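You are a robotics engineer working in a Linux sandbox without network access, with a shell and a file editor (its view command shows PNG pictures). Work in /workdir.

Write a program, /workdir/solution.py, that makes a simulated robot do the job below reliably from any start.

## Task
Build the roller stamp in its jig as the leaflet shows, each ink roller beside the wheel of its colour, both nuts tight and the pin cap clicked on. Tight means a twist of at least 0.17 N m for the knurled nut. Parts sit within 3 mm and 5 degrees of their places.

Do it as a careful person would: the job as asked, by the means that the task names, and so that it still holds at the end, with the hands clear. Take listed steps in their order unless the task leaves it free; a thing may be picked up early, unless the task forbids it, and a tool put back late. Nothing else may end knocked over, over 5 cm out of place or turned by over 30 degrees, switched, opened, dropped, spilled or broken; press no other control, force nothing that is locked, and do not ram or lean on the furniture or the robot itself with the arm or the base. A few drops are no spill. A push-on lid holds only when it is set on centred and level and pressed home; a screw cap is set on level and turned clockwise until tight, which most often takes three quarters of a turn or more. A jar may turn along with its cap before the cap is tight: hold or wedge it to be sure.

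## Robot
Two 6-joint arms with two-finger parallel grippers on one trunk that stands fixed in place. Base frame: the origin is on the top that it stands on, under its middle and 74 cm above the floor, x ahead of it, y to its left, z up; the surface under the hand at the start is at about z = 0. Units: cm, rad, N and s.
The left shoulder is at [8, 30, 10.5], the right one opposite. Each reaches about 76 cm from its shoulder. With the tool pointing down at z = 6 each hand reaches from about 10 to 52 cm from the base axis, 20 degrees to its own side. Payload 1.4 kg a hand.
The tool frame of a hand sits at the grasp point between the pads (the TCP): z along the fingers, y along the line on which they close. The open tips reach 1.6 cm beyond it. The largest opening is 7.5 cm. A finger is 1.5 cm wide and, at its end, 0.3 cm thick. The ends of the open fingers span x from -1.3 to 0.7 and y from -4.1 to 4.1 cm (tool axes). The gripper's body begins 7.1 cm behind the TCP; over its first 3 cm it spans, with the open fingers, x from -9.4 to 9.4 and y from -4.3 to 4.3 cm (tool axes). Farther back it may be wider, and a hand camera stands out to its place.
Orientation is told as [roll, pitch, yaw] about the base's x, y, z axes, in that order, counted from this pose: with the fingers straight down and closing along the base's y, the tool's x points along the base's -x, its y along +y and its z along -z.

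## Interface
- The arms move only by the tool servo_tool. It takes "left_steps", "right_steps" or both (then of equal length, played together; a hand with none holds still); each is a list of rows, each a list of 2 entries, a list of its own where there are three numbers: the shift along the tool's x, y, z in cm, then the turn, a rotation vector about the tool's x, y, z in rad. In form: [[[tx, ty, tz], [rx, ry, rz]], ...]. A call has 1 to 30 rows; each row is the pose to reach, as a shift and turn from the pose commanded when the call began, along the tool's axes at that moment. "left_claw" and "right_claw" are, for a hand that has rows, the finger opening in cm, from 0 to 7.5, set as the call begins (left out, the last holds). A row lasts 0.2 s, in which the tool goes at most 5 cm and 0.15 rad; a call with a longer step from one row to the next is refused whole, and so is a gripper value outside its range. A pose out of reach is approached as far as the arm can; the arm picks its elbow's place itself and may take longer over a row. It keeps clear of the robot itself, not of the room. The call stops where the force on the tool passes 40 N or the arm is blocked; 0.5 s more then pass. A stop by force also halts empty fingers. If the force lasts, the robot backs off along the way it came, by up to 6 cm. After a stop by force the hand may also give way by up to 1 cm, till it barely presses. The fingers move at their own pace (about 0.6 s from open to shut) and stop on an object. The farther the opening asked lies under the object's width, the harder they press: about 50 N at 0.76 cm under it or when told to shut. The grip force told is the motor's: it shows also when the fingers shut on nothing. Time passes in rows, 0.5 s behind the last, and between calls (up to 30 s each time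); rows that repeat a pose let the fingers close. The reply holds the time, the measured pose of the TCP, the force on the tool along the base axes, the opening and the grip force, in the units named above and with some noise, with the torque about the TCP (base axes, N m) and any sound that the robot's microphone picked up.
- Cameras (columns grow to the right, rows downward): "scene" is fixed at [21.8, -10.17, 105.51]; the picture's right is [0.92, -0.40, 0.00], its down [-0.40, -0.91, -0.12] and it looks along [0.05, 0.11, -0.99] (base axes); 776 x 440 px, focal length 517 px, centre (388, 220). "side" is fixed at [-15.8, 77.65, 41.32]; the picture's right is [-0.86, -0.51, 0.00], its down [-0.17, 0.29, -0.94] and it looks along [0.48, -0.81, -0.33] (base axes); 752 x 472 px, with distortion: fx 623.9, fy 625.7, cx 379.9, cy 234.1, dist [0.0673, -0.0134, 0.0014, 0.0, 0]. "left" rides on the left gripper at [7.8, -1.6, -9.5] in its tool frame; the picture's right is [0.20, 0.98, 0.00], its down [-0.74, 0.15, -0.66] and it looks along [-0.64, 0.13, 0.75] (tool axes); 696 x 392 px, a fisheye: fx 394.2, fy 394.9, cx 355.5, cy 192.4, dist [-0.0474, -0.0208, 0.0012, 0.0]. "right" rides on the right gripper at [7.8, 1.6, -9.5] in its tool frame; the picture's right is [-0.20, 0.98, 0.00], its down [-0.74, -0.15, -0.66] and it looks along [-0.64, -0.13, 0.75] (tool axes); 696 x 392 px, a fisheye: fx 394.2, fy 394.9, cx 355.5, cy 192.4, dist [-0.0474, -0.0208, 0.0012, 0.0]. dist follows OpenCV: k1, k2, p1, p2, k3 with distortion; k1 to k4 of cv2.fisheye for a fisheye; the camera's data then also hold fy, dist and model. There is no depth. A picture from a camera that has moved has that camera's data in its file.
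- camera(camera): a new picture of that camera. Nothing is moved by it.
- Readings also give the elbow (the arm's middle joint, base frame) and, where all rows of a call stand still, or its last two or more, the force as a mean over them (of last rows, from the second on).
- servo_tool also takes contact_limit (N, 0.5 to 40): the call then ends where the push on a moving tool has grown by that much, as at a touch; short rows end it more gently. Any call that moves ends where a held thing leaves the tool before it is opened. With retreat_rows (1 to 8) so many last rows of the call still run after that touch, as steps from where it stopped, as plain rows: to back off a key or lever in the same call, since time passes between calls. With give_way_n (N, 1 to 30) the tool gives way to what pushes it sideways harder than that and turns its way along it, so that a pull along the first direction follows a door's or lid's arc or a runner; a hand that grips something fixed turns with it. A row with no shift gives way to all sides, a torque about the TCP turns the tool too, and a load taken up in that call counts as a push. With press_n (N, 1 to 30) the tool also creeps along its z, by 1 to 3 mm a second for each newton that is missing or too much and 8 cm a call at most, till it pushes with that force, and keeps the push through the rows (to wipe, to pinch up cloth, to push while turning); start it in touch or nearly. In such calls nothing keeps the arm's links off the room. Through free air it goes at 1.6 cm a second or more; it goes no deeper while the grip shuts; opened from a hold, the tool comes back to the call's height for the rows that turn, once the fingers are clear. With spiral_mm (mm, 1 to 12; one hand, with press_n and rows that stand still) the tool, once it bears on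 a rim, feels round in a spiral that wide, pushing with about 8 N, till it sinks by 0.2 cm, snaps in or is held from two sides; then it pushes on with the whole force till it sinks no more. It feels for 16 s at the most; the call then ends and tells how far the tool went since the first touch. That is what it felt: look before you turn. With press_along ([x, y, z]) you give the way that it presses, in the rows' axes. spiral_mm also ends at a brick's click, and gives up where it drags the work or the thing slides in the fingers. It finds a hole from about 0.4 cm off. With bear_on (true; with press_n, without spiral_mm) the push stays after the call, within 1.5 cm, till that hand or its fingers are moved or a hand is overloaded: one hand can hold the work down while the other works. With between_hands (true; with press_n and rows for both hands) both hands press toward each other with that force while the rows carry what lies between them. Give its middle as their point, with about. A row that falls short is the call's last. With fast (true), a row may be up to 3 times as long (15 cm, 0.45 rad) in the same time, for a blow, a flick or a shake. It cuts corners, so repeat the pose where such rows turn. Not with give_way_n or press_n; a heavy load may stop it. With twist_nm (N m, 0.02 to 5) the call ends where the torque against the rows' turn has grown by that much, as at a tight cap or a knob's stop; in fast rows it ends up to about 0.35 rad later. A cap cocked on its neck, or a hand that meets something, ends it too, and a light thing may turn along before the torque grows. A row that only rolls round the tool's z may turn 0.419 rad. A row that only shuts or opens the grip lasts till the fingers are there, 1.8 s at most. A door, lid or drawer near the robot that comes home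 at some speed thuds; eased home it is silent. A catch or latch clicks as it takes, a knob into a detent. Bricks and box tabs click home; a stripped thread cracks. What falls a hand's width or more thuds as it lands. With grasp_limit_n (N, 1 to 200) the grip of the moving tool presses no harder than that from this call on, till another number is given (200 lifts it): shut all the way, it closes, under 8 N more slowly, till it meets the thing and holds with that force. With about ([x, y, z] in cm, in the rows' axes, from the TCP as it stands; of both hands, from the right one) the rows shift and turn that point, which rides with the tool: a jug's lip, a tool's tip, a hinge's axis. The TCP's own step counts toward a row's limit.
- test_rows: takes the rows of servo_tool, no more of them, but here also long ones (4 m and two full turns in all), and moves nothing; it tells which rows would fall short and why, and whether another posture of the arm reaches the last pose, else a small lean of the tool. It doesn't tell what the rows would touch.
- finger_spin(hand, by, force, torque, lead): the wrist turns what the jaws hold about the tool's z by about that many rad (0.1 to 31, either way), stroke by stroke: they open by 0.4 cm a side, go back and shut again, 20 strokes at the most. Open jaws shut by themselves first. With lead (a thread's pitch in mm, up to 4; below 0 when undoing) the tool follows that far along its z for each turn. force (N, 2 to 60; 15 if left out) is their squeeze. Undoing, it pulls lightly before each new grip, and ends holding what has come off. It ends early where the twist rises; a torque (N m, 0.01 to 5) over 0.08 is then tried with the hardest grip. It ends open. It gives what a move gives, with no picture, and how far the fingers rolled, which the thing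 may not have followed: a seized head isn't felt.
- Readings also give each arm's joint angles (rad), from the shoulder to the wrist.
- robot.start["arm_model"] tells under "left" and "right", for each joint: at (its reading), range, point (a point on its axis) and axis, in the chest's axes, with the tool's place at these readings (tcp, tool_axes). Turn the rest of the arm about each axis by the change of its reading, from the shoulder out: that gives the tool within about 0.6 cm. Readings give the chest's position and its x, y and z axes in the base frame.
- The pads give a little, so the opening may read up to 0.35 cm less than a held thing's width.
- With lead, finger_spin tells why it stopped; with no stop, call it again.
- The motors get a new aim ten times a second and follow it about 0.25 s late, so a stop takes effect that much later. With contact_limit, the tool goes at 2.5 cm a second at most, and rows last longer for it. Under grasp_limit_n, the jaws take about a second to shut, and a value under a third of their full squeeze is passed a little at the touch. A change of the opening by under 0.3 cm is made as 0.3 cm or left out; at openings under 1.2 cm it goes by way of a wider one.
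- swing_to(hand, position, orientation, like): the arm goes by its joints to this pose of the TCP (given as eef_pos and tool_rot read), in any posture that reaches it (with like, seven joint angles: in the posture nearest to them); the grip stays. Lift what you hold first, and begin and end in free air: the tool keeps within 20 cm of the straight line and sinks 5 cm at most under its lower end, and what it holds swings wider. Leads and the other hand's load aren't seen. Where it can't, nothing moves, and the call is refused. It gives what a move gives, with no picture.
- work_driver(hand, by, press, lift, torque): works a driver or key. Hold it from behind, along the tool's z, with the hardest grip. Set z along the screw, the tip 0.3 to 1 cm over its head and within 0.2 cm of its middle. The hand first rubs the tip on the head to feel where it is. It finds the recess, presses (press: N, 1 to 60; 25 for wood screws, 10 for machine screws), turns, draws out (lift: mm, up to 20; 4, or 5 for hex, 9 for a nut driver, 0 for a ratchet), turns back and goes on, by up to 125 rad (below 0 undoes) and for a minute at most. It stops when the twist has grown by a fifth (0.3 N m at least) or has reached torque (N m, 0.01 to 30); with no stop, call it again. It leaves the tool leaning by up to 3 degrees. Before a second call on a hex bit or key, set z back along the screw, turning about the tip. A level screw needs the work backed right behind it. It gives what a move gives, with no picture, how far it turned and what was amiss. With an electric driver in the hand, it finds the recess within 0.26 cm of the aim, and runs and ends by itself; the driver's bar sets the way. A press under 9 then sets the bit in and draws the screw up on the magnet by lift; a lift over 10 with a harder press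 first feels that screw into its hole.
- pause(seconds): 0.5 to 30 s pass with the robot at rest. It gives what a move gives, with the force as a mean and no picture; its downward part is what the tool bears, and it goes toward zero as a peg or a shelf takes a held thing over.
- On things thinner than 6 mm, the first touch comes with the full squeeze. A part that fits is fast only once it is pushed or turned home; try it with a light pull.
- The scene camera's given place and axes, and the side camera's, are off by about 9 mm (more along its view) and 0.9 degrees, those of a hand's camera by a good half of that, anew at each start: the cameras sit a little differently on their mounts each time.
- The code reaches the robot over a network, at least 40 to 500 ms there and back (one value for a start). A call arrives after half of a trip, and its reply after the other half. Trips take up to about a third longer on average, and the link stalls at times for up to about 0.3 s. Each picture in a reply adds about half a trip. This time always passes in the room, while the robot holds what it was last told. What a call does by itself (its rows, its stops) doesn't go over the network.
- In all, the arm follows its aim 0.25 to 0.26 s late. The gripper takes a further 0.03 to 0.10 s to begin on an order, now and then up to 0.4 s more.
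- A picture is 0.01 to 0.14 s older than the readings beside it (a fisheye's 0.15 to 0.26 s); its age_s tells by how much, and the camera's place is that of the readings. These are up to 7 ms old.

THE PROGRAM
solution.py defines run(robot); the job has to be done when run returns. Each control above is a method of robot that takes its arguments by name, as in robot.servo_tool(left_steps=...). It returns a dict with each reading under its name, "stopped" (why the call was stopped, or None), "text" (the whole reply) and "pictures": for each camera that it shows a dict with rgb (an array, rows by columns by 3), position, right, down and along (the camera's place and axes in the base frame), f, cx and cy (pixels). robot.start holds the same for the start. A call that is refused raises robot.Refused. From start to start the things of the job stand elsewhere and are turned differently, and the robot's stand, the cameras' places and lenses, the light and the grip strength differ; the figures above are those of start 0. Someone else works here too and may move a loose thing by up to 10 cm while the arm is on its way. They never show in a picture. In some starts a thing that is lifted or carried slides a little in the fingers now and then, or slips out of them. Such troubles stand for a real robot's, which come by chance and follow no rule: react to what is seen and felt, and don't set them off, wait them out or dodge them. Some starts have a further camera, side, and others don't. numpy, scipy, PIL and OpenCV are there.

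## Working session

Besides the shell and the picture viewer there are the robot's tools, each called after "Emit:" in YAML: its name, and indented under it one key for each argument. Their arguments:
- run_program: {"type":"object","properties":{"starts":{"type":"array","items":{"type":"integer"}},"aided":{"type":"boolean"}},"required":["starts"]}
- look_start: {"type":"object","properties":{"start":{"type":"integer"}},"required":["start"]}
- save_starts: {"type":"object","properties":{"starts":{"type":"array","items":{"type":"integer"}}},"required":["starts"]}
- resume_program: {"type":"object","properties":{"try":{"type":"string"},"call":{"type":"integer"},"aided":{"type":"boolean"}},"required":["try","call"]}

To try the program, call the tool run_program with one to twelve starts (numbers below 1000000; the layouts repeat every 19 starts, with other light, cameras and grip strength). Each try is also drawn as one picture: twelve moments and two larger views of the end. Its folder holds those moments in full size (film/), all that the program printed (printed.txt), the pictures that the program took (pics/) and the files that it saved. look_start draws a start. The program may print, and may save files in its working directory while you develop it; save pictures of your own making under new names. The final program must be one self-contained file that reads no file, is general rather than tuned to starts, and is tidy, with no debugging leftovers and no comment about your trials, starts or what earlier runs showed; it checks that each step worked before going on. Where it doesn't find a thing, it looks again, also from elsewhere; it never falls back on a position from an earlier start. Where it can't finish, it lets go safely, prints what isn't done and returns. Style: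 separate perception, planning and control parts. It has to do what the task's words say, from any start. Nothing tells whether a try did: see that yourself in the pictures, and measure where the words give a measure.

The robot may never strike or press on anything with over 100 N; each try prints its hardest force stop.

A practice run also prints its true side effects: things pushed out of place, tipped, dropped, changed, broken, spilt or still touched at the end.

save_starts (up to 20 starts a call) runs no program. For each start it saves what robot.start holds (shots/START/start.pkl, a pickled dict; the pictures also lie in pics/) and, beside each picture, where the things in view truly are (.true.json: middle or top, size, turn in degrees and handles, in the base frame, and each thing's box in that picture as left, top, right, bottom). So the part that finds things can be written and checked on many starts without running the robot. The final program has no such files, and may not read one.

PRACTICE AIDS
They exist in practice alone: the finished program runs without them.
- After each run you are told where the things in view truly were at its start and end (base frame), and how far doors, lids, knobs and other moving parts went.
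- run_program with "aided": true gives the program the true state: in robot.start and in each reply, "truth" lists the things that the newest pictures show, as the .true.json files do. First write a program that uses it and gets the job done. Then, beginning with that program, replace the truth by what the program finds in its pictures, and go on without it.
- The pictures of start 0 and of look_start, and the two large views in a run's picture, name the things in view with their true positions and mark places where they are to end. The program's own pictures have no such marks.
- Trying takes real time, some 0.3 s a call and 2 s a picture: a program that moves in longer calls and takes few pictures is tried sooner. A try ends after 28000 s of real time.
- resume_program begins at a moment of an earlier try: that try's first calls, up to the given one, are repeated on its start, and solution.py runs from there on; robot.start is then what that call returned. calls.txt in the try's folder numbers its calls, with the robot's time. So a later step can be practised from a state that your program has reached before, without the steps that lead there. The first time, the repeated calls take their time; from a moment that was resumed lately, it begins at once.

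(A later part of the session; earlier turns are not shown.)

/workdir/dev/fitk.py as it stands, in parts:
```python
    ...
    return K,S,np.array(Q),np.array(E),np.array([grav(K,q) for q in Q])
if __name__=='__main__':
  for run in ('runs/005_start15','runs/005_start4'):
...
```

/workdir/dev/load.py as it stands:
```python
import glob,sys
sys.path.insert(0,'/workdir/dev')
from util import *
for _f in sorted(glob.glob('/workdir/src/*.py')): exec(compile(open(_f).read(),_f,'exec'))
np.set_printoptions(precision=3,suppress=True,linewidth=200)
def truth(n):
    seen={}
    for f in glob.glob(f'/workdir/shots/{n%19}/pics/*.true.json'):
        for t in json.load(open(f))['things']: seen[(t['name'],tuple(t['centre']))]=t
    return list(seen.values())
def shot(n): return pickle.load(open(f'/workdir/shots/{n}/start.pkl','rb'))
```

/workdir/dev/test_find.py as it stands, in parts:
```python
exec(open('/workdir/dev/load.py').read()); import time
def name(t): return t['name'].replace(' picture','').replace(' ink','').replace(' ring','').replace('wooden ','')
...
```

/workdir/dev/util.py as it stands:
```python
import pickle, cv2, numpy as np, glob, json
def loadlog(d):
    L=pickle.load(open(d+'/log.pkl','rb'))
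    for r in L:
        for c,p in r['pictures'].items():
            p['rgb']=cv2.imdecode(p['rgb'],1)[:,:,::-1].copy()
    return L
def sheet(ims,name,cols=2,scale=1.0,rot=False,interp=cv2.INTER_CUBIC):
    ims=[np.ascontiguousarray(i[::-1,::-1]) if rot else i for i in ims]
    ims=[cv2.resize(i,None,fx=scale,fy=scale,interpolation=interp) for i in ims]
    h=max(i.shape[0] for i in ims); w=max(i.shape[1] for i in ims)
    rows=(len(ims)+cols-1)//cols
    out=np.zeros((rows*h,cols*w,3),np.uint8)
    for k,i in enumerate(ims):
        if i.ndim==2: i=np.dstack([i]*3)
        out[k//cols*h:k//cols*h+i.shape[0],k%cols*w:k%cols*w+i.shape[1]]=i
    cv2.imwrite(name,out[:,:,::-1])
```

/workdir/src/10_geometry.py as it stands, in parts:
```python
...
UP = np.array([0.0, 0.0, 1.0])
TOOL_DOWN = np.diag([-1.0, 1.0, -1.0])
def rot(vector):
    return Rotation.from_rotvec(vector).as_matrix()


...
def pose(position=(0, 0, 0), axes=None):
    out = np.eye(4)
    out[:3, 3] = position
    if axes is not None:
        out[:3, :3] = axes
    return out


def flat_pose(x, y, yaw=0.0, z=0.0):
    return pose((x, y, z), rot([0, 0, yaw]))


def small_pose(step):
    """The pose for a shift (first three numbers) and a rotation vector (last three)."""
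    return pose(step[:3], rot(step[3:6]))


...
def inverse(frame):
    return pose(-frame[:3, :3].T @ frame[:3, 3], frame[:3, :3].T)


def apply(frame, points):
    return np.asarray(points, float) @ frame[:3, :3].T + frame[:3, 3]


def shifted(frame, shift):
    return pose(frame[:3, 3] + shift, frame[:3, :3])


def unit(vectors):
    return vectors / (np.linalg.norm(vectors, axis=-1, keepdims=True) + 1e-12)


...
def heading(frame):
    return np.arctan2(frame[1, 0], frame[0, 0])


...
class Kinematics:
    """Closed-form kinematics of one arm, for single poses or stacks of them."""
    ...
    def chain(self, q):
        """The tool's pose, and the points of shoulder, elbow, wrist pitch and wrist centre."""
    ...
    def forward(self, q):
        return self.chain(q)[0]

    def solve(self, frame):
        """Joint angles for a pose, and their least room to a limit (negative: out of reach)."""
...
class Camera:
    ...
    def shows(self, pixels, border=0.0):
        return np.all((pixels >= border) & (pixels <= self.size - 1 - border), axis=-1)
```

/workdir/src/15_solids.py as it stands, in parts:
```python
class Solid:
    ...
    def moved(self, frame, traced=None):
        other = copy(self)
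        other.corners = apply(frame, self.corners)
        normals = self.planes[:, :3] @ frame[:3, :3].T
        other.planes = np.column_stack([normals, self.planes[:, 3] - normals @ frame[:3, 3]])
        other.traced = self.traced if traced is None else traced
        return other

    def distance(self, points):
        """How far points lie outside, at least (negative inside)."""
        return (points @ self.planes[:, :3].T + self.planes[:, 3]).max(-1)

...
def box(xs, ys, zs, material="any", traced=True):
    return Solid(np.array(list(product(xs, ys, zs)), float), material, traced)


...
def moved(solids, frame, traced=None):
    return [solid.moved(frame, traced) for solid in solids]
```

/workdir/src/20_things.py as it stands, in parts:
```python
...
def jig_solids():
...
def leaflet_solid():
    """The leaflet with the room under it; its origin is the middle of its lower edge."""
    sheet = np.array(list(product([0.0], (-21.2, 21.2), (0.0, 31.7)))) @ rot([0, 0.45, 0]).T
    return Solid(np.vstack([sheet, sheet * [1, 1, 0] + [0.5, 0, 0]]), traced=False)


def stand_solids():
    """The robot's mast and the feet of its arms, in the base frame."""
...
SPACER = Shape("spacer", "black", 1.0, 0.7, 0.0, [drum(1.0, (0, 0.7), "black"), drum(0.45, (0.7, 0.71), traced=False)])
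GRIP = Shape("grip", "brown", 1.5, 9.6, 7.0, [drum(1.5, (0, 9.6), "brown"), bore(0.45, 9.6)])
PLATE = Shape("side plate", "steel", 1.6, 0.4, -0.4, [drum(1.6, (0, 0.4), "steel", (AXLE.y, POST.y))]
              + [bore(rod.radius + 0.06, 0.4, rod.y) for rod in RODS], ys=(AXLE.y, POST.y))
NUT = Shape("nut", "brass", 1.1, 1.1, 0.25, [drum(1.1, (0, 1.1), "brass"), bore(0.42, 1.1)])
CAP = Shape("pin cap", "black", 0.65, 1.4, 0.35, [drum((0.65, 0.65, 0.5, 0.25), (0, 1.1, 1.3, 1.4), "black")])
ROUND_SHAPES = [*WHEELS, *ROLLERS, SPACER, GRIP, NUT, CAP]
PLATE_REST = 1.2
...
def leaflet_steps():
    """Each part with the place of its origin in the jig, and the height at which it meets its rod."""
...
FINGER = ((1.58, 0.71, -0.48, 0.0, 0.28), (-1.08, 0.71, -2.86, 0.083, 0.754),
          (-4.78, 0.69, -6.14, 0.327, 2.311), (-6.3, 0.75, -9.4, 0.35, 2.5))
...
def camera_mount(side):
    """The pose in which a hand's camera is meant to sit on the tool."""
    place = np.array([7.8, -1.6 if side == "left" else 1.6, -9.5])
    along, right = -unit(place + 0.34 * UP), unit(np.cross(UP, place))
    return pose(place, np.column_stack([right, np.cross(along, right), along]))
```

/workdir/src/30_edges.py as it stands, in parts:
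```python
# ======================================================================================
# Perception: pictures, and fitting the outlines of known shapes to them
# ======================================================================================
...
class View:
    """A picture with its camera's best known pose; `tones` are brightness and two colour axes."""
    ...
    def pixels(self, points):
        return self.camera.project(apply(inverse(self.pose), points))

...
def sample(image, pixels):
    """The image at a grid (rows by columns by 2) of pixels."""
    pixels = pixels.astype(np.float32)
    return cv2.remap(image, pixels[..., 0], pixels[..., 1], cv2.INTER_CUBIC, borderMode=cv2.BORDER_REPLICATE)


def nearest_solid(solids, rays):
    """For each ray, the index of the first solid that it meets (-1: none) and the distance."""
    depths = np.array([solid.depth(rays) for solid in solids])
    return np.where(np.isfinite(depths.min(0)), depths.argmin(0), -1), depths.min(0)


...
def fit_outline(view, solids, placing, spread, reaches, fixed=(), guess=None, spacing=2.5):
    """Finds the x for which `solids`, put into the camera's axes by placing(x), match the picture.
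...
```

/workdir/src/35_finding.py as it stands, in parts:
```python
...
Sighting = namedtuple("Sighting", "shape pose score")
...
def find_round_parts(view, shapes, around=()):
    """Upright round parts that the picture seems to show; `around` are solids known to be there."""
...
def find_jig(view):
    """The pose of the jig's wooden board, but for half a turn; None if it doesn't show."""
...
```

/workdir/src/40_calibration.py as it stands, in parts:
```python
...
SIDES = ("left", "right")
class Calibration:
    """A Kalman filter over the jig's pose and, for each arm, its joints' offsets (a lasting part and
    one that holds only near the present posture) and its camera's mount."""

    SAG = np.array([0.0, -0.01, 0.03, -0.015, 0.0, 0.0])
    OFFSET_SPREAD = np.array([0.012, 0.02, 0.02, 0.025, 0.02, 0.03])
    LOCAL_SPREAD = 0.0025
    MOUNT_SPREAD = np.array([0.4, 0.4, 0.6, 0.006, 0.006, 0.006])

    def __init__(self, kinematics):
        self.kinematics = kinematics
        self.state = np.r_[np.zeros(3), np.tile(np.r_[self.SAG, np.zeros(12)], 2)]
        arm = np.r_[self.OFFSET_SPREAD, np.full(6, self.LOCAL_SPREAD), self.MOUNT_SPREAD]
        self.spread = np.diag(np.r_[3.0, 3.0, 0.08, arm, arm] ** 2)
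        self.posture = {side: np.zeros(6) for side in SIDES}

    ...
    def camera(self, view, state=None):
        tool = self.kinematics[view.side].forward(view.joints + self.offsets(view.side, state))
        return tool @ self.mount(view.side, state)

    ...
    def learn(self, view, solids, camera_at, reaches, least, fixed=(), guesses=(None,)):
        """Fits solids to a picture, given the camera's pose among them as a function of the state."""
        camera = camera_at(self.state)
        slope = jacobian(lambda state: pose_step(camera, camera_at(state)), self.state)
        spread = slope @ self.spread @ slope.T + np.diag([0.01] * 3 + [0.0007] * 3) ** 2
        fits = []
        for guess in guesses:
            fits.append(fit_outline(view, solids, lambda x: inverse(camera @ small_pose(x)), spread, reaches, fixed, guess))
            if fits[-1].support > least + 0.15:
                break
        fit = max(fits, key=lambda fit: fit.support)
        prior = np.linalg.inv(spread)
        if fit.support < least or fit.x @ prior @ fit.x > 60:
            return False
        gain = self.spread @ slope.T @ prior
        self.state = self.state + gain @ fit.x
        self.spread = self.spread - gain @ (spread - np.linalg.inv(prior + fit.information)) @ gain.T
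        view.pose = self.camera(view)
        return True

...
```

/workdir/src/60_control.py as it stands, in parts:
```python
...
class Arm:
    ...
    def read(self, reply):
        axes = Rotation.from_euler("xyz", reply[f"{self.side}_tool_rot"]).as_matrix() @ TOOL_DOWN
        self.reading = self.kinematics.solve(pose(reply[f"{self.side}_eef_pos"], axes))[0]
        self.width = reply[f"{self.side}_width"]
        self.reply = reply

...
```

View /tmp/a.png

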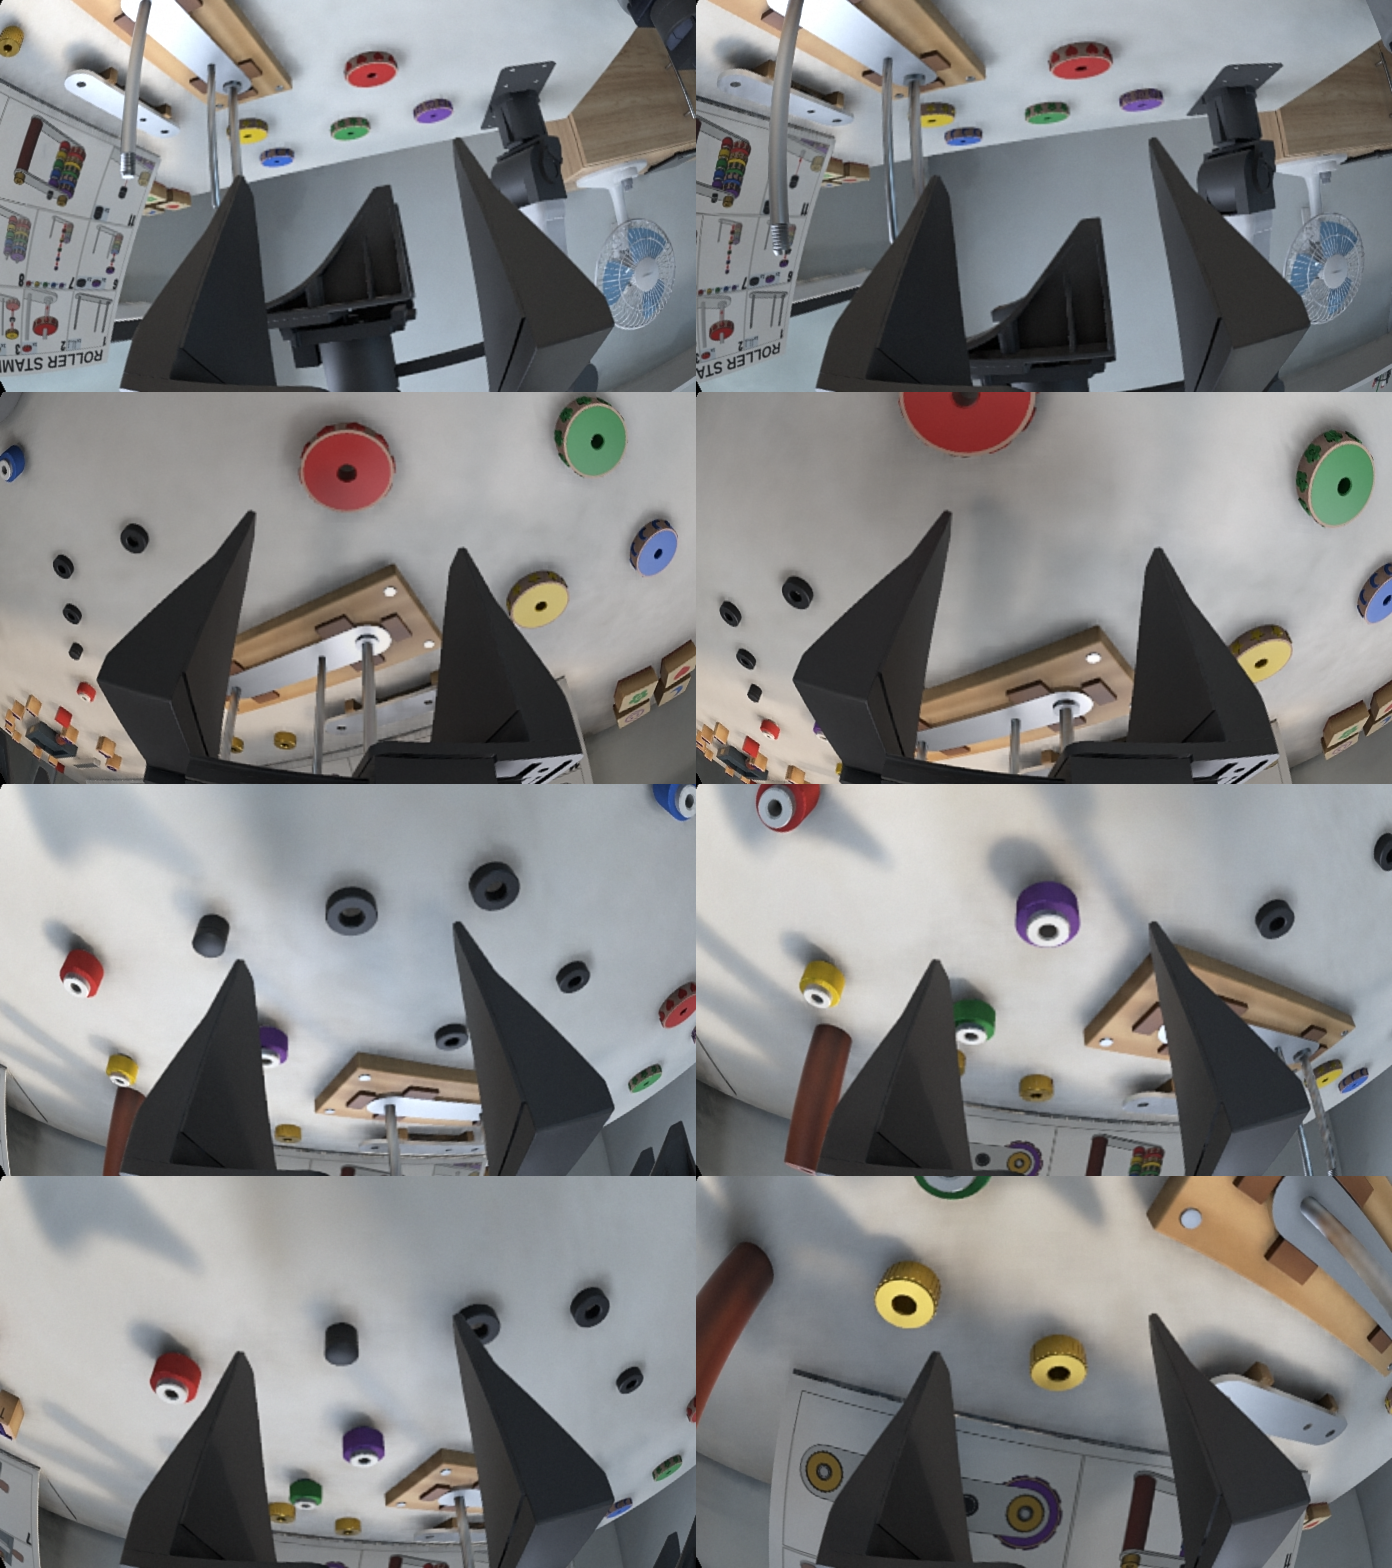

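```bash
cd /workdir && cat > /tmp/a.py <<'E'
exec(open('/workdir/dev/load.py').read())
s=shot(0)
for side in SIDES:
    K=Kinematics(s,side); print(K.limits.T,K.links,K.tool,K.base,K.hand)
K=Kinematics(s,'left')
for q in ([0,-0.5,1.9,1.2,1.57,0],[0,-0.8,2.2,1.2,1.57,0],[0,-0.9,2.3,1.4,1.57,0],[0,-0.6,2.0,1.4,1.57,0],[0,-0.3,1.7,1.2,1.57,0]):
    T,p=K.chain(np.array(q)); print(q,T[:3,3],T[:3,2],p[1:,[0,2]].ravel(),K.solve(T)[1])
ims=[]
for n in range(19):
    v=View(shot(n)['pictures']['scene']); x,y=np.meshgrid(np.arange(75,-75,-0.4),np.arange(80,-10,-0.4))
    im=np.clip(sample(v.rgb,v.pixels(np.stack([y,x,0*x],-1))),0,255); im[~v.camera.shows(v.pixels(np.stack([y,x,0*x],-1)))]=0
    im=im.astype(np.uint8); cv2.putText(im,str(n),(5,20),0,0.7,(255,255,0),2); ims.append(im)
    print(n,v.pose[:3,3].round(0),'side' in shot(n)['pictures'],end='; ')
sheet(ims,'/tmp/a.png',4,1.0)
E
python3 /tmp/a.py
```

```text
[[-2.583 -1.536  0.035 -1.536  0.035 -2.059]
 [ 3.019  2.059  3.054  1.536  3.107  2.059]] [[ 2.    -0.    10.5  ]
 [ 0.003  0.    26.406]
 [24.494 -0.     5.999]
 [ 0.002 -0.    -7.401]] [ 4.398  0.    16.63 ] [ 6. 30.  0.] -1.0
[[-2.583 -1.536  0.035 -1.536  0.035 -2.059]
 [ 3.019  2.059  3.054  1.536  3.107  2.059]] [[ 2.    -0.    10.5  ]
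 [-0.003  0.    26.398]
 [24.498  0.     6.002]
 [ 0.008 -0.    -7.401]] [ 4.403 -0.    16.621] [  6. -30.   0.] 1.0
[0, -0.5, 1.9, 1.2, 1.57, 0] [27.082 29.987 20.891] [ 0.516 -0.001 -0.857] [-4.657 33.675 18.461 43.749 22.278 37.408] 0.3358872289336976
[0, -0.8, 2.2, 1.2, 1.57, 0] [20.799 29.987 16.115] [ 0.516 -0.001 -0.857] [-10.94   28.899  12.178  38.974  15.995  32.632] 0.33590825524873513
[0, -0.9, 2.3, 1.4, 1.57, 0] [14.343 29.987 12.875] [ 0.335 -0.001 -0.942] [-12.682  26.917  10.435  36.991  12.916  30.018] 0.13592968452905274
[0, -0.6, 2.0, 1.4, 1.57, 0] [20.119 29.987 18.254] [ 0.335 -0.001 -0.942] [-6.907 32.296 16.211 42.37  18.692 35.397] 0.1359071981740556
[0, -0.3, 1.7, 1.2, 1.57, 0] [31.939 29.987 22.943] [ 0.516 -0.001 -0.857] [ 0.2   35.727 23.317 45.802 27.134 39.461] 0.33587406772576056
0 [ 22. -10. 106.] True; 1 [ 12.  -3. 100.] True; 2 [-1.  1. 98.] True; 3 [-7.  3. 97.] True; 4 [-2.  6. 95.] True; 5 [  5.  -1. 103.] True; 6 [  5. -18. 101.] True; 7 [-1. -9. 96.] True; 8 [  3.  -4. 105.] True; 9 [ 9. -3. 97.] True; 10 [ 23.  -2. 104.] True; 11 [  7. -14. 103.] True; 12 [ 10.  10. 103.] True; 13 [  6.  31. 104.] True; 14 [  8.   7. 104.] True; 15 [  1. -20.  95.] True; 16 [  6.  -0. 105.] True; 17 [  3.  -3. 106.] True; 18 [-16.   7. 147.] True; 
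```

View /tmp/a.png

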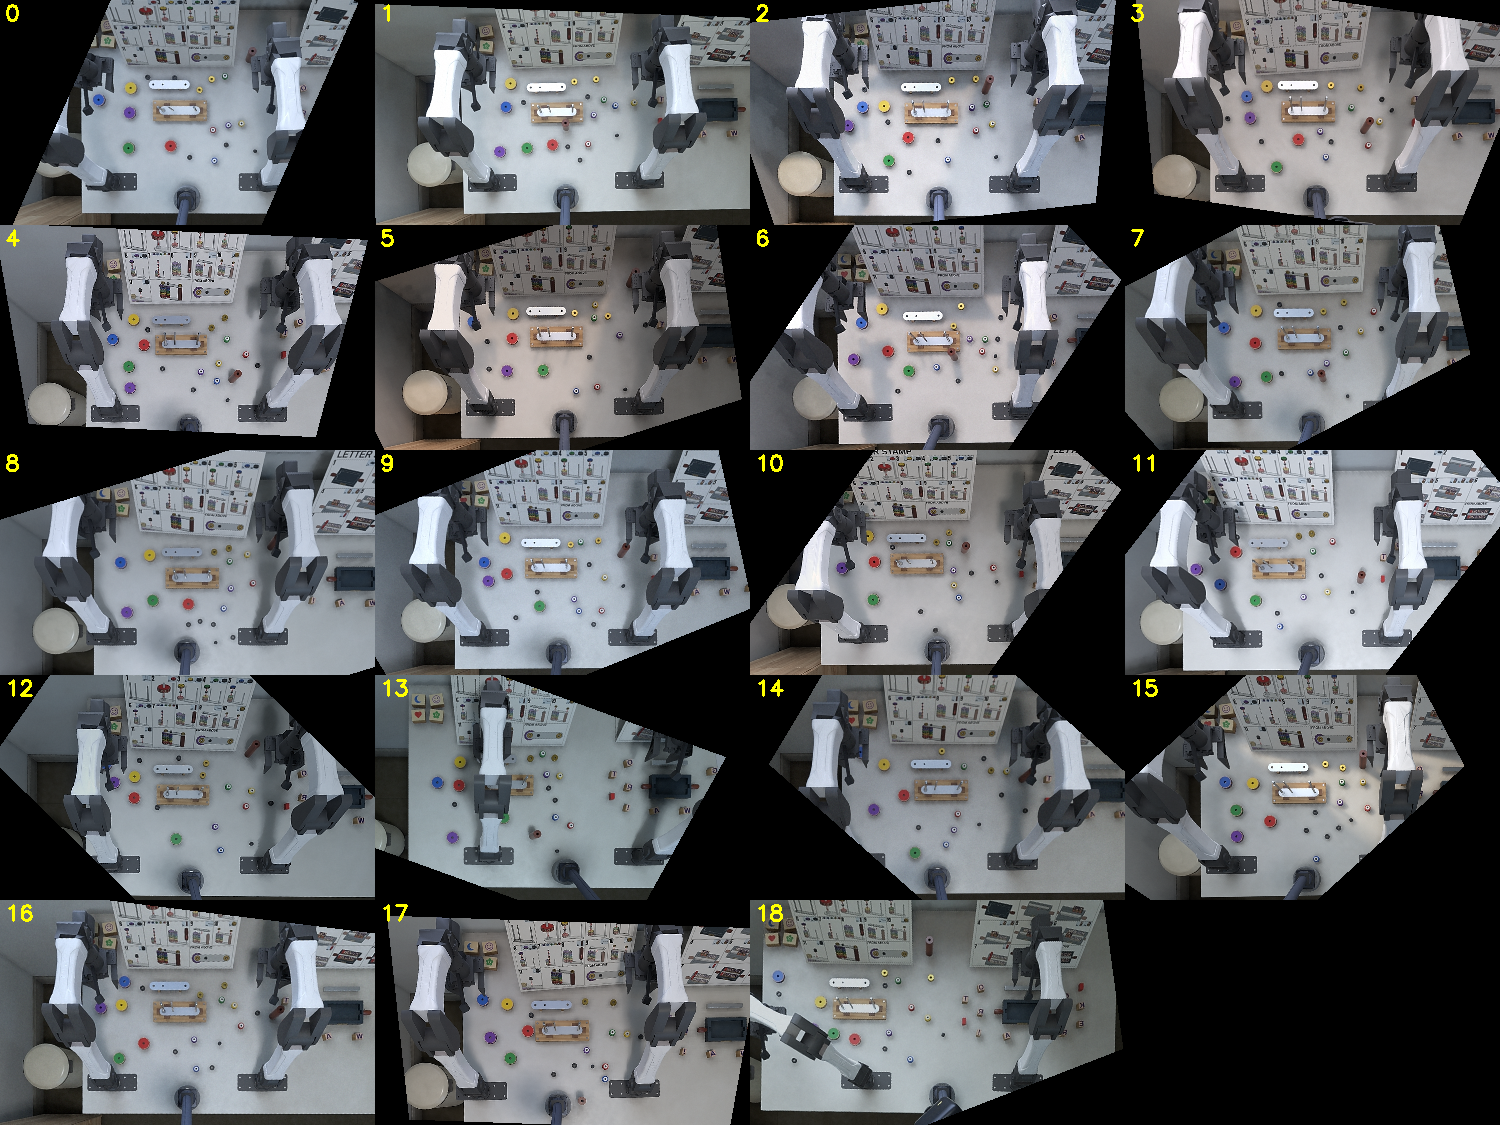

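```bash
cd /workdir && cat > /tmp/a.py <<'E'
exec(open('/workdir/dev/load.py').read())
ims=[]
for f,c in (('088_right',(590,240)),('036_right',(120,100)),('039_right',(90,100))):
    im=cv2.imread(f'/workdir/runs/006_start15/pics/{f}.png')[:,:,::-1]; ims.append(im[c[1]-60:c[1]+60,c[0]-80:c[0]+80])
sheet(ims,'/tmp/a.png',3,3.0)
print([t for t in truth(15) if 'plate' in t['name'] or 'grip' in t['name'] or 'red' in t['name'] or 'spacer' in t['name']][:6])
E
python3 /tmp/a.py
```

```text
[{'name': 'red picture wheel', 'centre': [23.0, 14.5, 0.6], 'size': [4.9, 4.9, 1.2], 'yaw': -114.0, 'tilt': 0, 'foot_top_z': [0.0, 1.2], 'box': [159, -190, 197, -174]}, {'name': 'red ink roller', 'centre': [27.7, -23.9, 1.0], 'size': [2.4, 2.4, 1.9], 'yaw': -59.0, 'tilt': 0, 'foot_top_z': [0.0, 1.9]}, {'name': 'spacer ring', 'centre': [20.2, -12.3, 0.4], 'size': [2.2, 1.9, 0.7], 'yaw': -88.0, 'tilt': 0, 'foot_top_z': [0.0, 0.7]}, {'name': 'spacer ring', 'centre': [16.7, -7.7, 0.4], 'size': [2.2, 1.9, 0.7], 'yaw': -169.0, 'tilt': 0, 'foot_top_z': [0.0, 0.7]}, {'name': 'spacer ring', 'centre': [19.3, 0.5, 0.4], 'size': [2.2, 1.9, 0.7], 'yaw': 107.0, 'tilt': 0, 'foot_top_z': [0.0, 0.7]}, {'name': 'spacer ring', 'centre': [26.4, -3.1, 0.4], 'size': [2.2, 1.9, 0.7], 'yaw': -86.0, 'tilt': 0, 'foot_top_z': [0.0, 0.7]}]
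```

View /tmp/a.png

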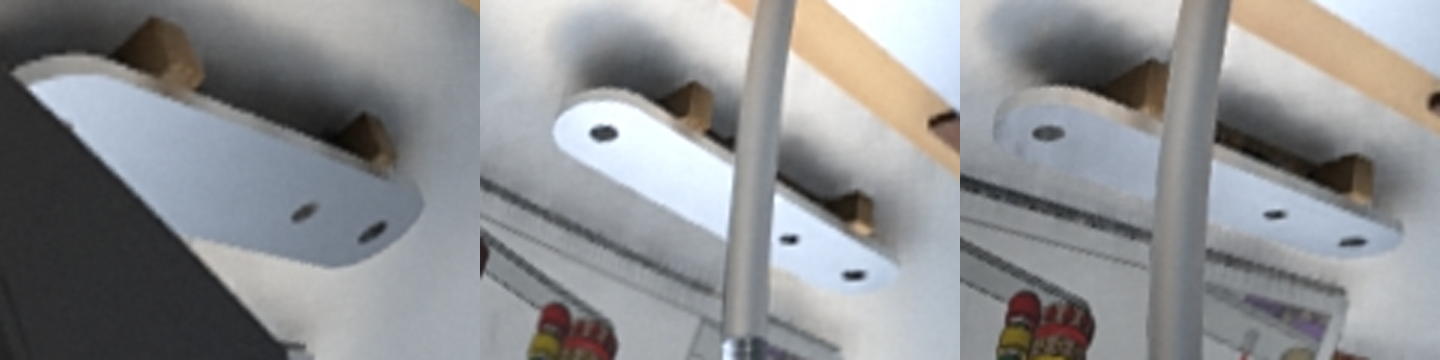

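```bash
cd /workdir && python3 - <<'E'
s=open('src/40_calibration.py').read()
s=s.replace('''    """A Kalman filter over the jig's pose and, for each arm, its joints' offsets (a lasting part and
    one that holds only near the present posture) and its camera's mount."""''','''    """A Kalman filter over the jig's pose; for each arm its joints' offsets (a lasting part and one
    that holds only near the present posture) and its camera's mount; and the part last looked at."""''')
s=s.replace("np.tile(np.r_[self.SAG, np.zeros(12)], 2)]","np.tile(np.r_[self.SAG, np.zeros(12)], 2), np.zeros(3)]")
s=s.replace("np.r_[3.0, 3.0, 0.08, arm, arm] ** 2","np.r_[3.0, 3.0, 0.08, arm, arm, np.ones(3)] ** 2")
s=s.replace('''        fit = max(fits, key=lambda fit: fit.support)
''','''        fit = self.last = max(fits, key=lambda fit: fit.support)
''')
s=s.rstrip('\n')+'''

    def learn_part(self, view, part, fixed):
        """The exact pose of a part that was sighted roughly; None if its outline isn't there."""
        height = part.pose[2, 3]
        self.state[-3:] = *part.pose[:2, 3], heading(part.pose)
        self.spread[-3:], self.spread[:, -3:] = 0.0, 0.0
        self.spread[-3:, -3:] = np.diag([2.0, 2.0, 0.1 if part.shape is PLATE else 0.001]) ** 2
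        if self.learn(view, part.shape.solids, lambda state: inverse(flat_pose(*state[-3:], height)) @ self.camera(view, state),
                      (8, 4, 2.5, 2), 0.55, fixed):
            return flat_pose(*self.state[-3:], height)
        return None

    def fit_held(self, view, shape, held, fixed):
        """The pose of a part in the tool's axes, where it's expected at `held`; None if it isn't there."""
        pinch = held @ pose(UP * (shape.pinch + 0.4))

        def at(x):
            return pinch @ small_pose(x) @ inverse(pinch) @ held

        spread = np.diag([0.2, 0.04, 0.12, 0.008, 0.04, 0.008]) ** 2
        mount = inverse(self.mount(view.side))
        fit = self.last = fit_outline(view, shape.solids, lambda x: mount @ at(x), spread, (10, 5, 2.5, 2), fixed)
        return at(fit.x) if fit.support > 0.45 else None
'''
open('src/40_calibration.py','w').write(s)
E
cat > src/45_table.py <<'E'
class Table:
    """What is known to stand where: the jig with the steps built so far, the leaflet, the loose parts."""

    JIG, STAND, LEAFLET = jig_solids(), stand_solids(), leaflet_solid()
    BARS = box((-1.7, 1.7), (-5.0, 5.0), (0, PLATE_REST), traced=False)

    def __init__(self, calibration):
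        self.calibration = calibration
        self.leaflet = self.bars = None
        self.loose, self.built = [], []

    def stamp(self):
        """The jig and what is built on it, in the jig's frame."""
        return self.JIG + [solid for step in self.built
                           for solid in moved(step.shape.solids, pose((0, step.y, step.seat)), False)]

    def fixtures(self):
        placed = ((self.LEAFLET, self.leaflet), (self.BARS, self.bars))
        return self.STAND + [solid.moved(frame) for solid, frame in placed if frame is not None]

    def hulls(self, without=None):
        return [part.shape.hull.moved(part.pose) for part in self.loose if part is not without]

    def scenery(self, without=None):
        """All that may hide a part or show behind it."""
        return moved(self.stamp(), self.calibration.jig, False) + self.fixtures() + self.hulls(without)

    def obstacles(self, without=None):
        built = [step.shape.hull.moved(pose((0, step.y, step.seat))) for step in self.built]
        return moved(self.JIG + built, self.calibration.jig) + self.fixtures() + self.hulls(without)
E
cat > src/50_planning.py <<'E'
# ======================================================================================
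# Planning: where the hand has room, how to hold each part, and how to get there
# ======================================================================================

TIP = np.array([0.12, 0.0, FINGER[0][0]])
TILTS = (0.0, 0.1, 0.2, 0.32, 0.45, 0.6)
YAWS = np.linspace(-np.pi, np.pi, 36, endpoint=False)


@lru_cache(maxsize=None)
def hand_spheres(side, width):
    """Middles and radii of spheres that fill the gripper and its camera, in the tool's axes."""
    sections, spheres = np.array(FINGER).T, []
    for z in (1.45, 1.1, 0.6, 0.0, -0.7, -1.4, -2.2, -3.1, -4.1, -5.2):
        front, back, inner, outer = (np.interp(-z, -sections[0], values) for values in sections[1:])
        radius = (outer - inner) / 2
        spheres += [(x, sign * (width / 2 + inner + radius), z, radius)
                    for x in np.linspace(back + radius, front - radius, 4 if z > 0.5 else 6) for sign in (-1, 1)]
    spheres += [(x, y, -7.5, 1.3) for x in np.linspace(-8.1, -0.5, 5) for y in np.linspace(-3.3, 3.3, 5)]
    camera = camera_mount(side)[:3, 3]
    spheres += [(*(camera + [0.5, 0, -0.5]), 2.3)] + [(x, camera[1] * x / 8, -11.2, 1.2) for x in (0.0, 2.0, 4.0)]
    return np.array(spheres + [(-4.4, 0, z, 3.3) for z in (-11.0, -14.5)])


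def load_spheres(shape, held):
    """Spheres round a part that sits in the tool's axes at `held`."""
    middles = [(0, y, z) for y in ((-6.2, -3.1, 0, 3.1, 6.2) if shape is PLATE else (0,))
               for z in np.arange(0.3, shape.height, 1.5)]
    radius = min(shape.radius, 0.8)
    ring = (shape.radius - radius) * rot(YAWS[::6, None] * UP)[:, 0]
    return np.array([(*point, radius) for middle in middles for point in apply(held, ring + middle)])


def clearance(kinematics, joints, spheres, obstacles, floor=True, enough=3.0):
    """For each row of joint angles, the least gap between the arm and the obstacles."""
    tool, chain = kinematics.chain(joints)
    links = np.linspace(chain[:, 1], chain[:, 2], 5, axis=1)
    points = np.concatenate([spheres[:, :3] @ tool[:, :3, :3].transpose(0, 2, 1) + tool[:, None, :3, 3],
                             links, chain[:, 3:]], 1)
    radii = np.broadcast_to(np.r_[spheres[:, 3], np.full(6, 4.8)], points.shape[:2])
    gaps = np.minimum(points[..., 2] - radii, enough) if floor else np.full(radii.shape, enough)
    low, high = points - (radii + enough)[..., None], points + (radii + enough)[..., None]
    for solid in obstacles:
        least, most = solid.corners.min(0), solid.corners.max(0)
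        rows = np.flatnonzero(np.all((low.min(1) < most) & (high.max(1) > least), axis=-1))
        row, column = np.nonzero(np.all((low[rows] < most) & (high[rows] > least), axis=-1))
        near = rows[row], column
        gaps[near] = np.minimum(gaps[near], solid.distance(points[near]) - radii[near])
    return gaps.min(1)


def hold(shape, tilt, yaw):
    """The tool's pose on a part, in the part's frame; `tilt` points the fingers away from the camera."""
    axes = rot(UP * yaw) @ rot([0, -tilt, 0]) @ TOOL_DOWN
    return pose(UP * (shape.pinch + 0.6 * np.sin(tilt)) - axes @ TIP, axes)


def hold_yaws(shape):
    return np.array([-np.pi / 2, np.pi / 2]) if shape is PLATE else YAWS


def column(frame, rises):
    """A pose at several heights."""
    return np.array([shifted(frame, UP * rise) for rise in rises])


def column_room(kinematics, tools, rises, spheres, obstacles):
    """For each tool pose and rise: the joints' room to their limits, and the gap to the obstacles."""
    joints, room = (a.reshape(len(tools), len(rises), -1) for a in
                    kinematics.solve(np.concatenate([column(tool, rises) for tool in tools])))
    gaps = np.zeros(room.shape[:2])
    reached = room[..., 0] > 0
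    if reached.any():
        gaps[reached] = clearance(kinematics, joints[reached], spheres, obstacles, floor=False, enough=2.0)
    return room[..., 0], gaps


def tightness(room, gap):
    """A cost that grows as a joint nears its limit or the hand nears something; inf if it's too near."""
    return np.where((room > 0.035) & (gap > 0.1), (0.06 / np.maximum(room, 0.01)) ** 2 + (0.5 / np.maximum(gap, 0.01)) ** 2, np.inf)


Pick = namedtuple("Pick", "cost yaw opening")
Place = namedtuple("Place", "cost yaw release")
Plan = namedtuple("Plan", "cost side tilt pick place")


def plan_picks(kinematics, side, tilt, part, obstacles):
    """The ways to take a part off the table, or to set it down there."""
    shape, yaws = part.shape, hold_yaws(part.shape)
    tools = np.array([part.pose @ hold(shape, tilt, yaw) for yaw in yaws])
    rises = np.r_[0.0, 0.7, 1.5, np.linspace(2.5, shape.height - shape.pinch + 3.5, 3)]
    eyes = (tools @ camera_mount(side))[:, :3, 3] + UP * 2.0
    middle = part.pose[:3, 3] + UP * shape.height
    _, depth = nearest_solid(moved(obstacles, pose(-middle)), unit(eyes - middle))
    hidden = 4.0 * (depth < np.linalg.norm(eyes - middle, axis=1))
    picks = []
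    for margin, extra in ((0.8, 0.0), (0.35, 2.0)):
        opening = 2 * (shape.radius + margin)
        room, gaps = column_room(kinematics, tools, rises, hand_spheres(side, opening), obstacles)
        costs = tightness(room.min(1), gaps.min(1)) + hidden + extra
        picks += [Pick(cost, yaw, opening) for cost, yaw in zip(costs, yaws) if np.isfinite(cost)]
    return sorted(picks)


def plan_places(kinematics, side, tilt, step, jig, obstacles):
    """The ways to lead a part down its rod, each with the height at which the hand has to let go."""
    shape, yaws = step.shape, hold_yaws(step.shape)
    tools = np.array([jig @ pose((0, step.y, 0)) @ hold(shape, tilt, yaw) for yaw in yaws])
    heights = np.r_[step.top + 1.5, np.linspace(step.top, step.seat, int((step.top - step.seat) / 0.7) + 2)]
    above = [solid for solid in obstacles if solid.corners[:, 2].max() > step.seat + shape.pinch + 0.05]
    room, gaps = column_room(kinematics, tools, heights, hand_spheres(side, 2 * shape.radius + 0.3), above)
    room, gaps = np.minimum.accumulate(room, 1), np.minimum.accumulate(gaps, 1)
    costs = tightness(room, gaps) + 0.3 * (heights - step.seat) + np.maximum(heights - step.seat - 4.0, 0) * 3
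    costs[:, heights > max(step.top - 1.3, step.seat + 0.01)] = np.inf
    return sorted(Place(cost.min(), yaw, heights[cost.argmin()]) for cost, yaw in zip(costs, yaws) if np.isfinite(cost.min()))


def route(kinematics, start, goal, spheres, obstacles):
    """Rows of joint angles from start to goal: the shortest of some arches that keeps clear."""
    lifts = np.array([[0, 0, 0, 0, 0, 0], [0, -0.12, -0.03, 0, 0, 0], [0, -0.3, 0.05, -0.05, 0, 0], [0, -0.6, 0.3, -0.15, 0, 0]])
    ends = clearance(kinematics, np.array([start, goal]), spheres, obstacles)
    options = []
    for up, down in product(lifts, lifts):
        corners = [start, *np.clip([start + up, goal + down], *(kinematics.limits + [0.05, -0.05]).T), goal]
        path = np.vstack([np.linspace(a, b, int(np.abs(b - a).max() / 0.03) + 2)[1:] for a, b in zip(corners, corners[1:])])
        along = np.cumsum(np.linalg.norm(np.diff(kinematics.forward(np.vstack([start, path]))[:, :3, 3], axis=0), axis=1))
        wanted = np.minimum(np.minimum(ends[0] + 0.2 * along, ends[1] + 0.2 * (along[-1] - along)) - 0.3, 2.5)
        lack = max(0.0, (wanted - clearance(kinematics, path, spheres, obstacles)).max())
        options.append((200 * lack + along[-1], len(options), corners))
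        if not lack and len(options) == 1:
            break
    corners = min(options)[2]
    return np.vstack([np.linspace(a, b, int(np.abs(b - a).max() / 0.08) + 2)[1:]
                      for a, b in zip(corners, corners[1:]) if np.abs(b - a).max() > 1e-6] or [goal])
E
cat > dev/test_plan.py <<'E'
exec(open('/workdir/dev/load.py').read()); import time
def name(t): return t['name'].replace(' picture','').replace(' ink','').replace(' ring','').replace('wooden ','')
def world(n):
    s=shot(n); tr=truth(n); v=View(s['pictures']['scene']); pl=np.array([t['centre'] for t in tr if t['name']=='side plate'][0])
    cal=Calibration({d:Kinematics(s,d) for d in SIDES}); cal.state[:2]=pl[:2]-[10,4]; T=Table(cal)
    T.leaflet=flat_pose(pl[0]+5.5,pl[1]); T.bars=flat_pose(*pl[:2]); by={h.name:h for h in ROUND_SHAPES+[PLATE]}
    T.loose=[Sighting(by[name(t)],flat_pose(*t['centre'][:2],0,PLATE_REST if 'plate' in t['name'] else 0),1) for t in tr]
    j=find_jig(v); sh=np.r_[cal.state[:2]-j[:2,3],0]
    for h,c in ((NUT,2),(CAP,1)): T.loose+=[p._replace(pose=shifted(p.pose,sh)) for p in find_round_parts(v,[NUT,SPACER,CAP]) if p.shape is h][:c]
    return cal,T
if __name__=='__main__':
  for n in map(int,sys.argv[1:]):
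    cal,T=world(n); print('layout',n,cal.state[:2])
    for st in leaflet_steps():
        t0=time.time(); parts=[p for p in T.loose if p.shape is st.shape]
        if not parts: print('  no',st.shape.name); T.built.append(st); continue
        p=parts[0]; ob=T.obstacles(p); line=''
        for d in SIDES:
            line+=' | '+d[0]
            for tilt in TILTS:
                pk=plan_picks(cal.kinematics[d],d,tilt,p,ob); pc=plan_places(cal.kinematics[d],d,tilt,st,cal.jig,ob)
                line+=' %4s/%-9s'%('%.1f'%pk[0].cost if pk else '-', '%.1f,%.1f'%(pc[0].cost,pc[0].release-st.seat) if pc else '-')
        print('%-9s'%st.shape.name[:9],'%3.0f %3.0f'%tuple(p.pose[:2,3]),line,'%.1f'%(time.time()-t0))
        T.loose=[q for q in T.loose if q is not p]; T.built.append(st)
E
python3 dev/test_plan.py 15
```

```text
Traceback (most recent call last):
  File "/workdir/dev/test_plan.py", line 13, in <module>
    cal,T=world(n); print('layout',n,cal.state[:2])
          ~~~~~^^^
  File "/workdir/dev/test_plan.py", line 9, in world
    for h,c in ((NUT,2),(CAP,1)): T.loose+=[p._replace(pose=shifted(p.pose,sh)) for p in find_round_parts(v,[NUT,SPACER,CAP]) if p.shape is h][:c]
                                                                                         ~~~~~~~~~~~~~~~~^^^^^^^^^^^^^^^^^^^^
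  File "/workdir/src/35_finding.py", line 81, in find_round_parts
    if in_sight(view, np.array([[x, y, height]]), around)[0]:
       ~~~~~~~~^^^^^^^^^^^^^^^^^^^^^^^^^^^^^^^^^^^^^^^^^^
  File "/workdir/src/35_finding.py", line 62, in in_sight
    _, depth = nearest_solid(moved(around, inverse(view.pose)), unit(local))
               ~~~~~~~~~~~~~^^^^^^^^^^^^^^^^^^^^^^^^^^^^^^^^^^^^^^^^^^^^^^^^
  File "/workdir/src/30_edges.py", line 45, in nearest_solid
    return np.where(np.isfinite(depths.min(0)), depths.argmin(0), -1), depths.min(0)
                                ~~~~~~~~~~^^^
ValueError: zero-size array to reduction operation minimum which has no identity
```

```bash
cd /workdir && sed -i 's/find_round_parts(v,\[NUT,SPACER,CAP\])/find_round_parts(v,[NUT,SPACER,CAP],moved(T.JIG,j)+T.STAND+[T.LEAFLET.moved(shifted(T.leaflet,-sh))])/' dev/test_plan.py && python3 dev/test_plan.py 15
```

```text
layout 15 [34.  3.]
red wheel  23  14  | l  0.1/1.8,3.4    0.1/1.5,3.4    0.1/1.3,3.4    0.1/1.1,2.7    0.1/1.0,2.7    0.1/0.8,2.0   | r  0.2/-          1.1/-          0.1/-          0.1/-          0.1/1.6,3.4    0.1/1.7,3.4   2.3
spacer     20 -12  | l  0.1/1.6,2.1    0.1/1.5,2.1    0.1/1.2,2.1    0.1/1.0,1.4    0.1/0.9,1.4    0.1/0.7,0.7   | r  0.1/-          0.1/-          0.1/-          0.1/-          0.1/1.3,2.8    0.1/1.6,2.8   2.3
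yellow wh  38  21  | l  0.1/1.3,1.4    0.1/1.0,1.4    0.1/0.7,1.4    0.1/0.6,1.4    0.1/0.4,0.7    0.1/0.2,0.0   | r    -/-            -/-            -/-            -/-            -/0.8,2.1      -/1.0,2.1   1.4
spacer     17  -8  | l  0.1/1.1,0.0    0.1/0.9,0.0    0.1/0.6,0.0    0.1/0.5,0.0    0.1/0.5,0.0    0.1/0.4,0.0   | r  0.1/-          0.1/-          0.1/-          0.1/-          0.1/0.7,0.6    0.1/1.0,0.6   2.2
green whe  27  28  | l  0.1/0.7,0.0    0.1/0.5,0.0    0.1/0.2,0.0    0.1/0.1,0.0    0.1/0.1,0.0    0.1/0.1,0.0   | r    -/-            -/-            -/-            -/-            -/0.3,0.0      -/0.4,0.6   1.2
spacer     19   0  | l  0.1/0.9,0.0    0.1/0.8,0.0    0.1/0.6,0.0    0.1/0.5,0.0    0.1/0.4,0.0    0.1/0.4,0.0   | r  0.1/-          0.1/-          0.1/-          0.1/-          0.1/0.5,0.0    0.1/0.7,0.0   2.1
blue whee  38  32  | l  0.1/0.7,0.0    0.1/0.5,0.0    0.1/0.2,0.0    0.1/0.1,0.0    0.1/0.1,0.0    0.1/0.1,0.0   | r    -/-            -/-            -/-            -/-            -/0.1,0.0      -/0.1,0.0   1.1
spacer     26  -3  | l  0.1/0.9,0.0    0.1/0.7,0.0    0.2/0.5,0.0    0.2/0.5,0.0    0.1/0.4,0.0    0.1/0.4,0.0   | r  0.1/-          0.1/-          0.1/-          0.2/-          0.1/0.5,0.0    0.1/0.4,0.0   2.2
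purple wh  17  28  | l  0.1/0.7,0.0    0.1/0.5,0.0    0.1/0.2,0.0    0.3/0.1,0.0    0.4/0.1,0.0    1.5/0.1,0.0   | r    -/-            -/-            -/-            -/-            -/0.1,0.0    0.3/0.1,0.0   1.1
red rolle  28 -24  | l    -/21.8,9.3     -/5.2,3.3      -/2.5,4.0      -/10.8,6.0     -/13.9,7.3   0.1/15.7,8.0  | r  0.1/-          0.1/-          0.1/-          0.1/14.1,7.3   0.1/8.4,5.3    0.1/1.6,2.7   2.3
yellow ro  38 -22  | l    -/15.5,7.4     -/4.6,1.3      -/1.9,0.7      -/4.3,4.0      -/7.5,5.4      -/9.5,5.4   | r  0.1/-          0.1/-          0.2/-          0.3/7.7,5.4    0.1/3.8,3.4    0.1/1.0,0.7   1.7
green rol  38 -14  | l    -/9.2,5.5      -/4.2,0.0      -/1.3,0.0      -/2.4,3.4    0.1/2.9,4.1    0.1/3.5,4.1   | r  0.1/-          0.1/-          0.1/-          0.1/3.0,3.4    0.1/1.7,3.4    0.1/0.8,0.0   1.6
blue roll   8  -3  | l  1.3/5.2,3.1    4.8/4.2,0.0    5.4/1.2,0.0      -/1.4,2.5    2.3/1.4,3.1    0.4/1.4,3.1   | r  7.8/-            -/-            -/-            -/1.9,3.1    1.1/1.2,2.5    0.1/0.6,0.0   2.0
purple ro  30 -13  | l  1.1/4.4,1.2      -/3.9,0.0      -/0.8,0.0    0.1/0.8,1.2    0.1/0.8,1.2    0.1/0.8,1.2   | r  0.1/-          0.1/-          0.1/-          0.1/1.3,1.2    0.1/0.6,0.6    0.1/0.4,0.0   1.6
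grip       45 -22  | l    -/-            -/-            -/-            -/-            -/0.3,0.0      -/0.2,0.0   | r  2.2/-            -/-          0.2/-          0.1/-          0.1/0.2,0.0    0.1/0.2,0.0   1.1
side plat  44   7  | l  0.9/-          0.6/-          0.5/0.4,0.0    0.5/0.2,0.0    0.5/0.2,0.0    0.5/0.3,0.0   | r    -/-            -/-            -/-            -/0.3,0.0    0.8/0.2,0.0    0.5/0.1,0.0   0.1
nut        56 -17  | l    -/1.0,0.0      -/0.7,0.0      -/0.4,0.0      -/0.4,0.0      -/0.3,0.0      -/0.3,0.0   | r    -/-            -/-            -/-            -/-            -/0.4,0.0      -/0.3,0.0   0.4
nut        44 -14  | l    -/-            -/-            -/-            -/0.4,0.0      -/0.4,0.0    0.1/0.3,0.0   | r  0.1/-          0.1/-          0.1/0.5,0.0    0.1/0.4,0.0    0.1/0.4,0.0    0.1/0.3,0.0   0.9
pin cap    23 -17  | l    -/2.9,0.0      -/2.6,0.0      -/1.0,0.0    0.1/0.9,0.0    0.1/0.9,0.0    0.1/0.9,0.0   | r  0.1/-          0.1/-          0.1/-          0.1/1.0,0.0    0.1/0.9,0.0    0.1/0.9,0.0   1.1
```

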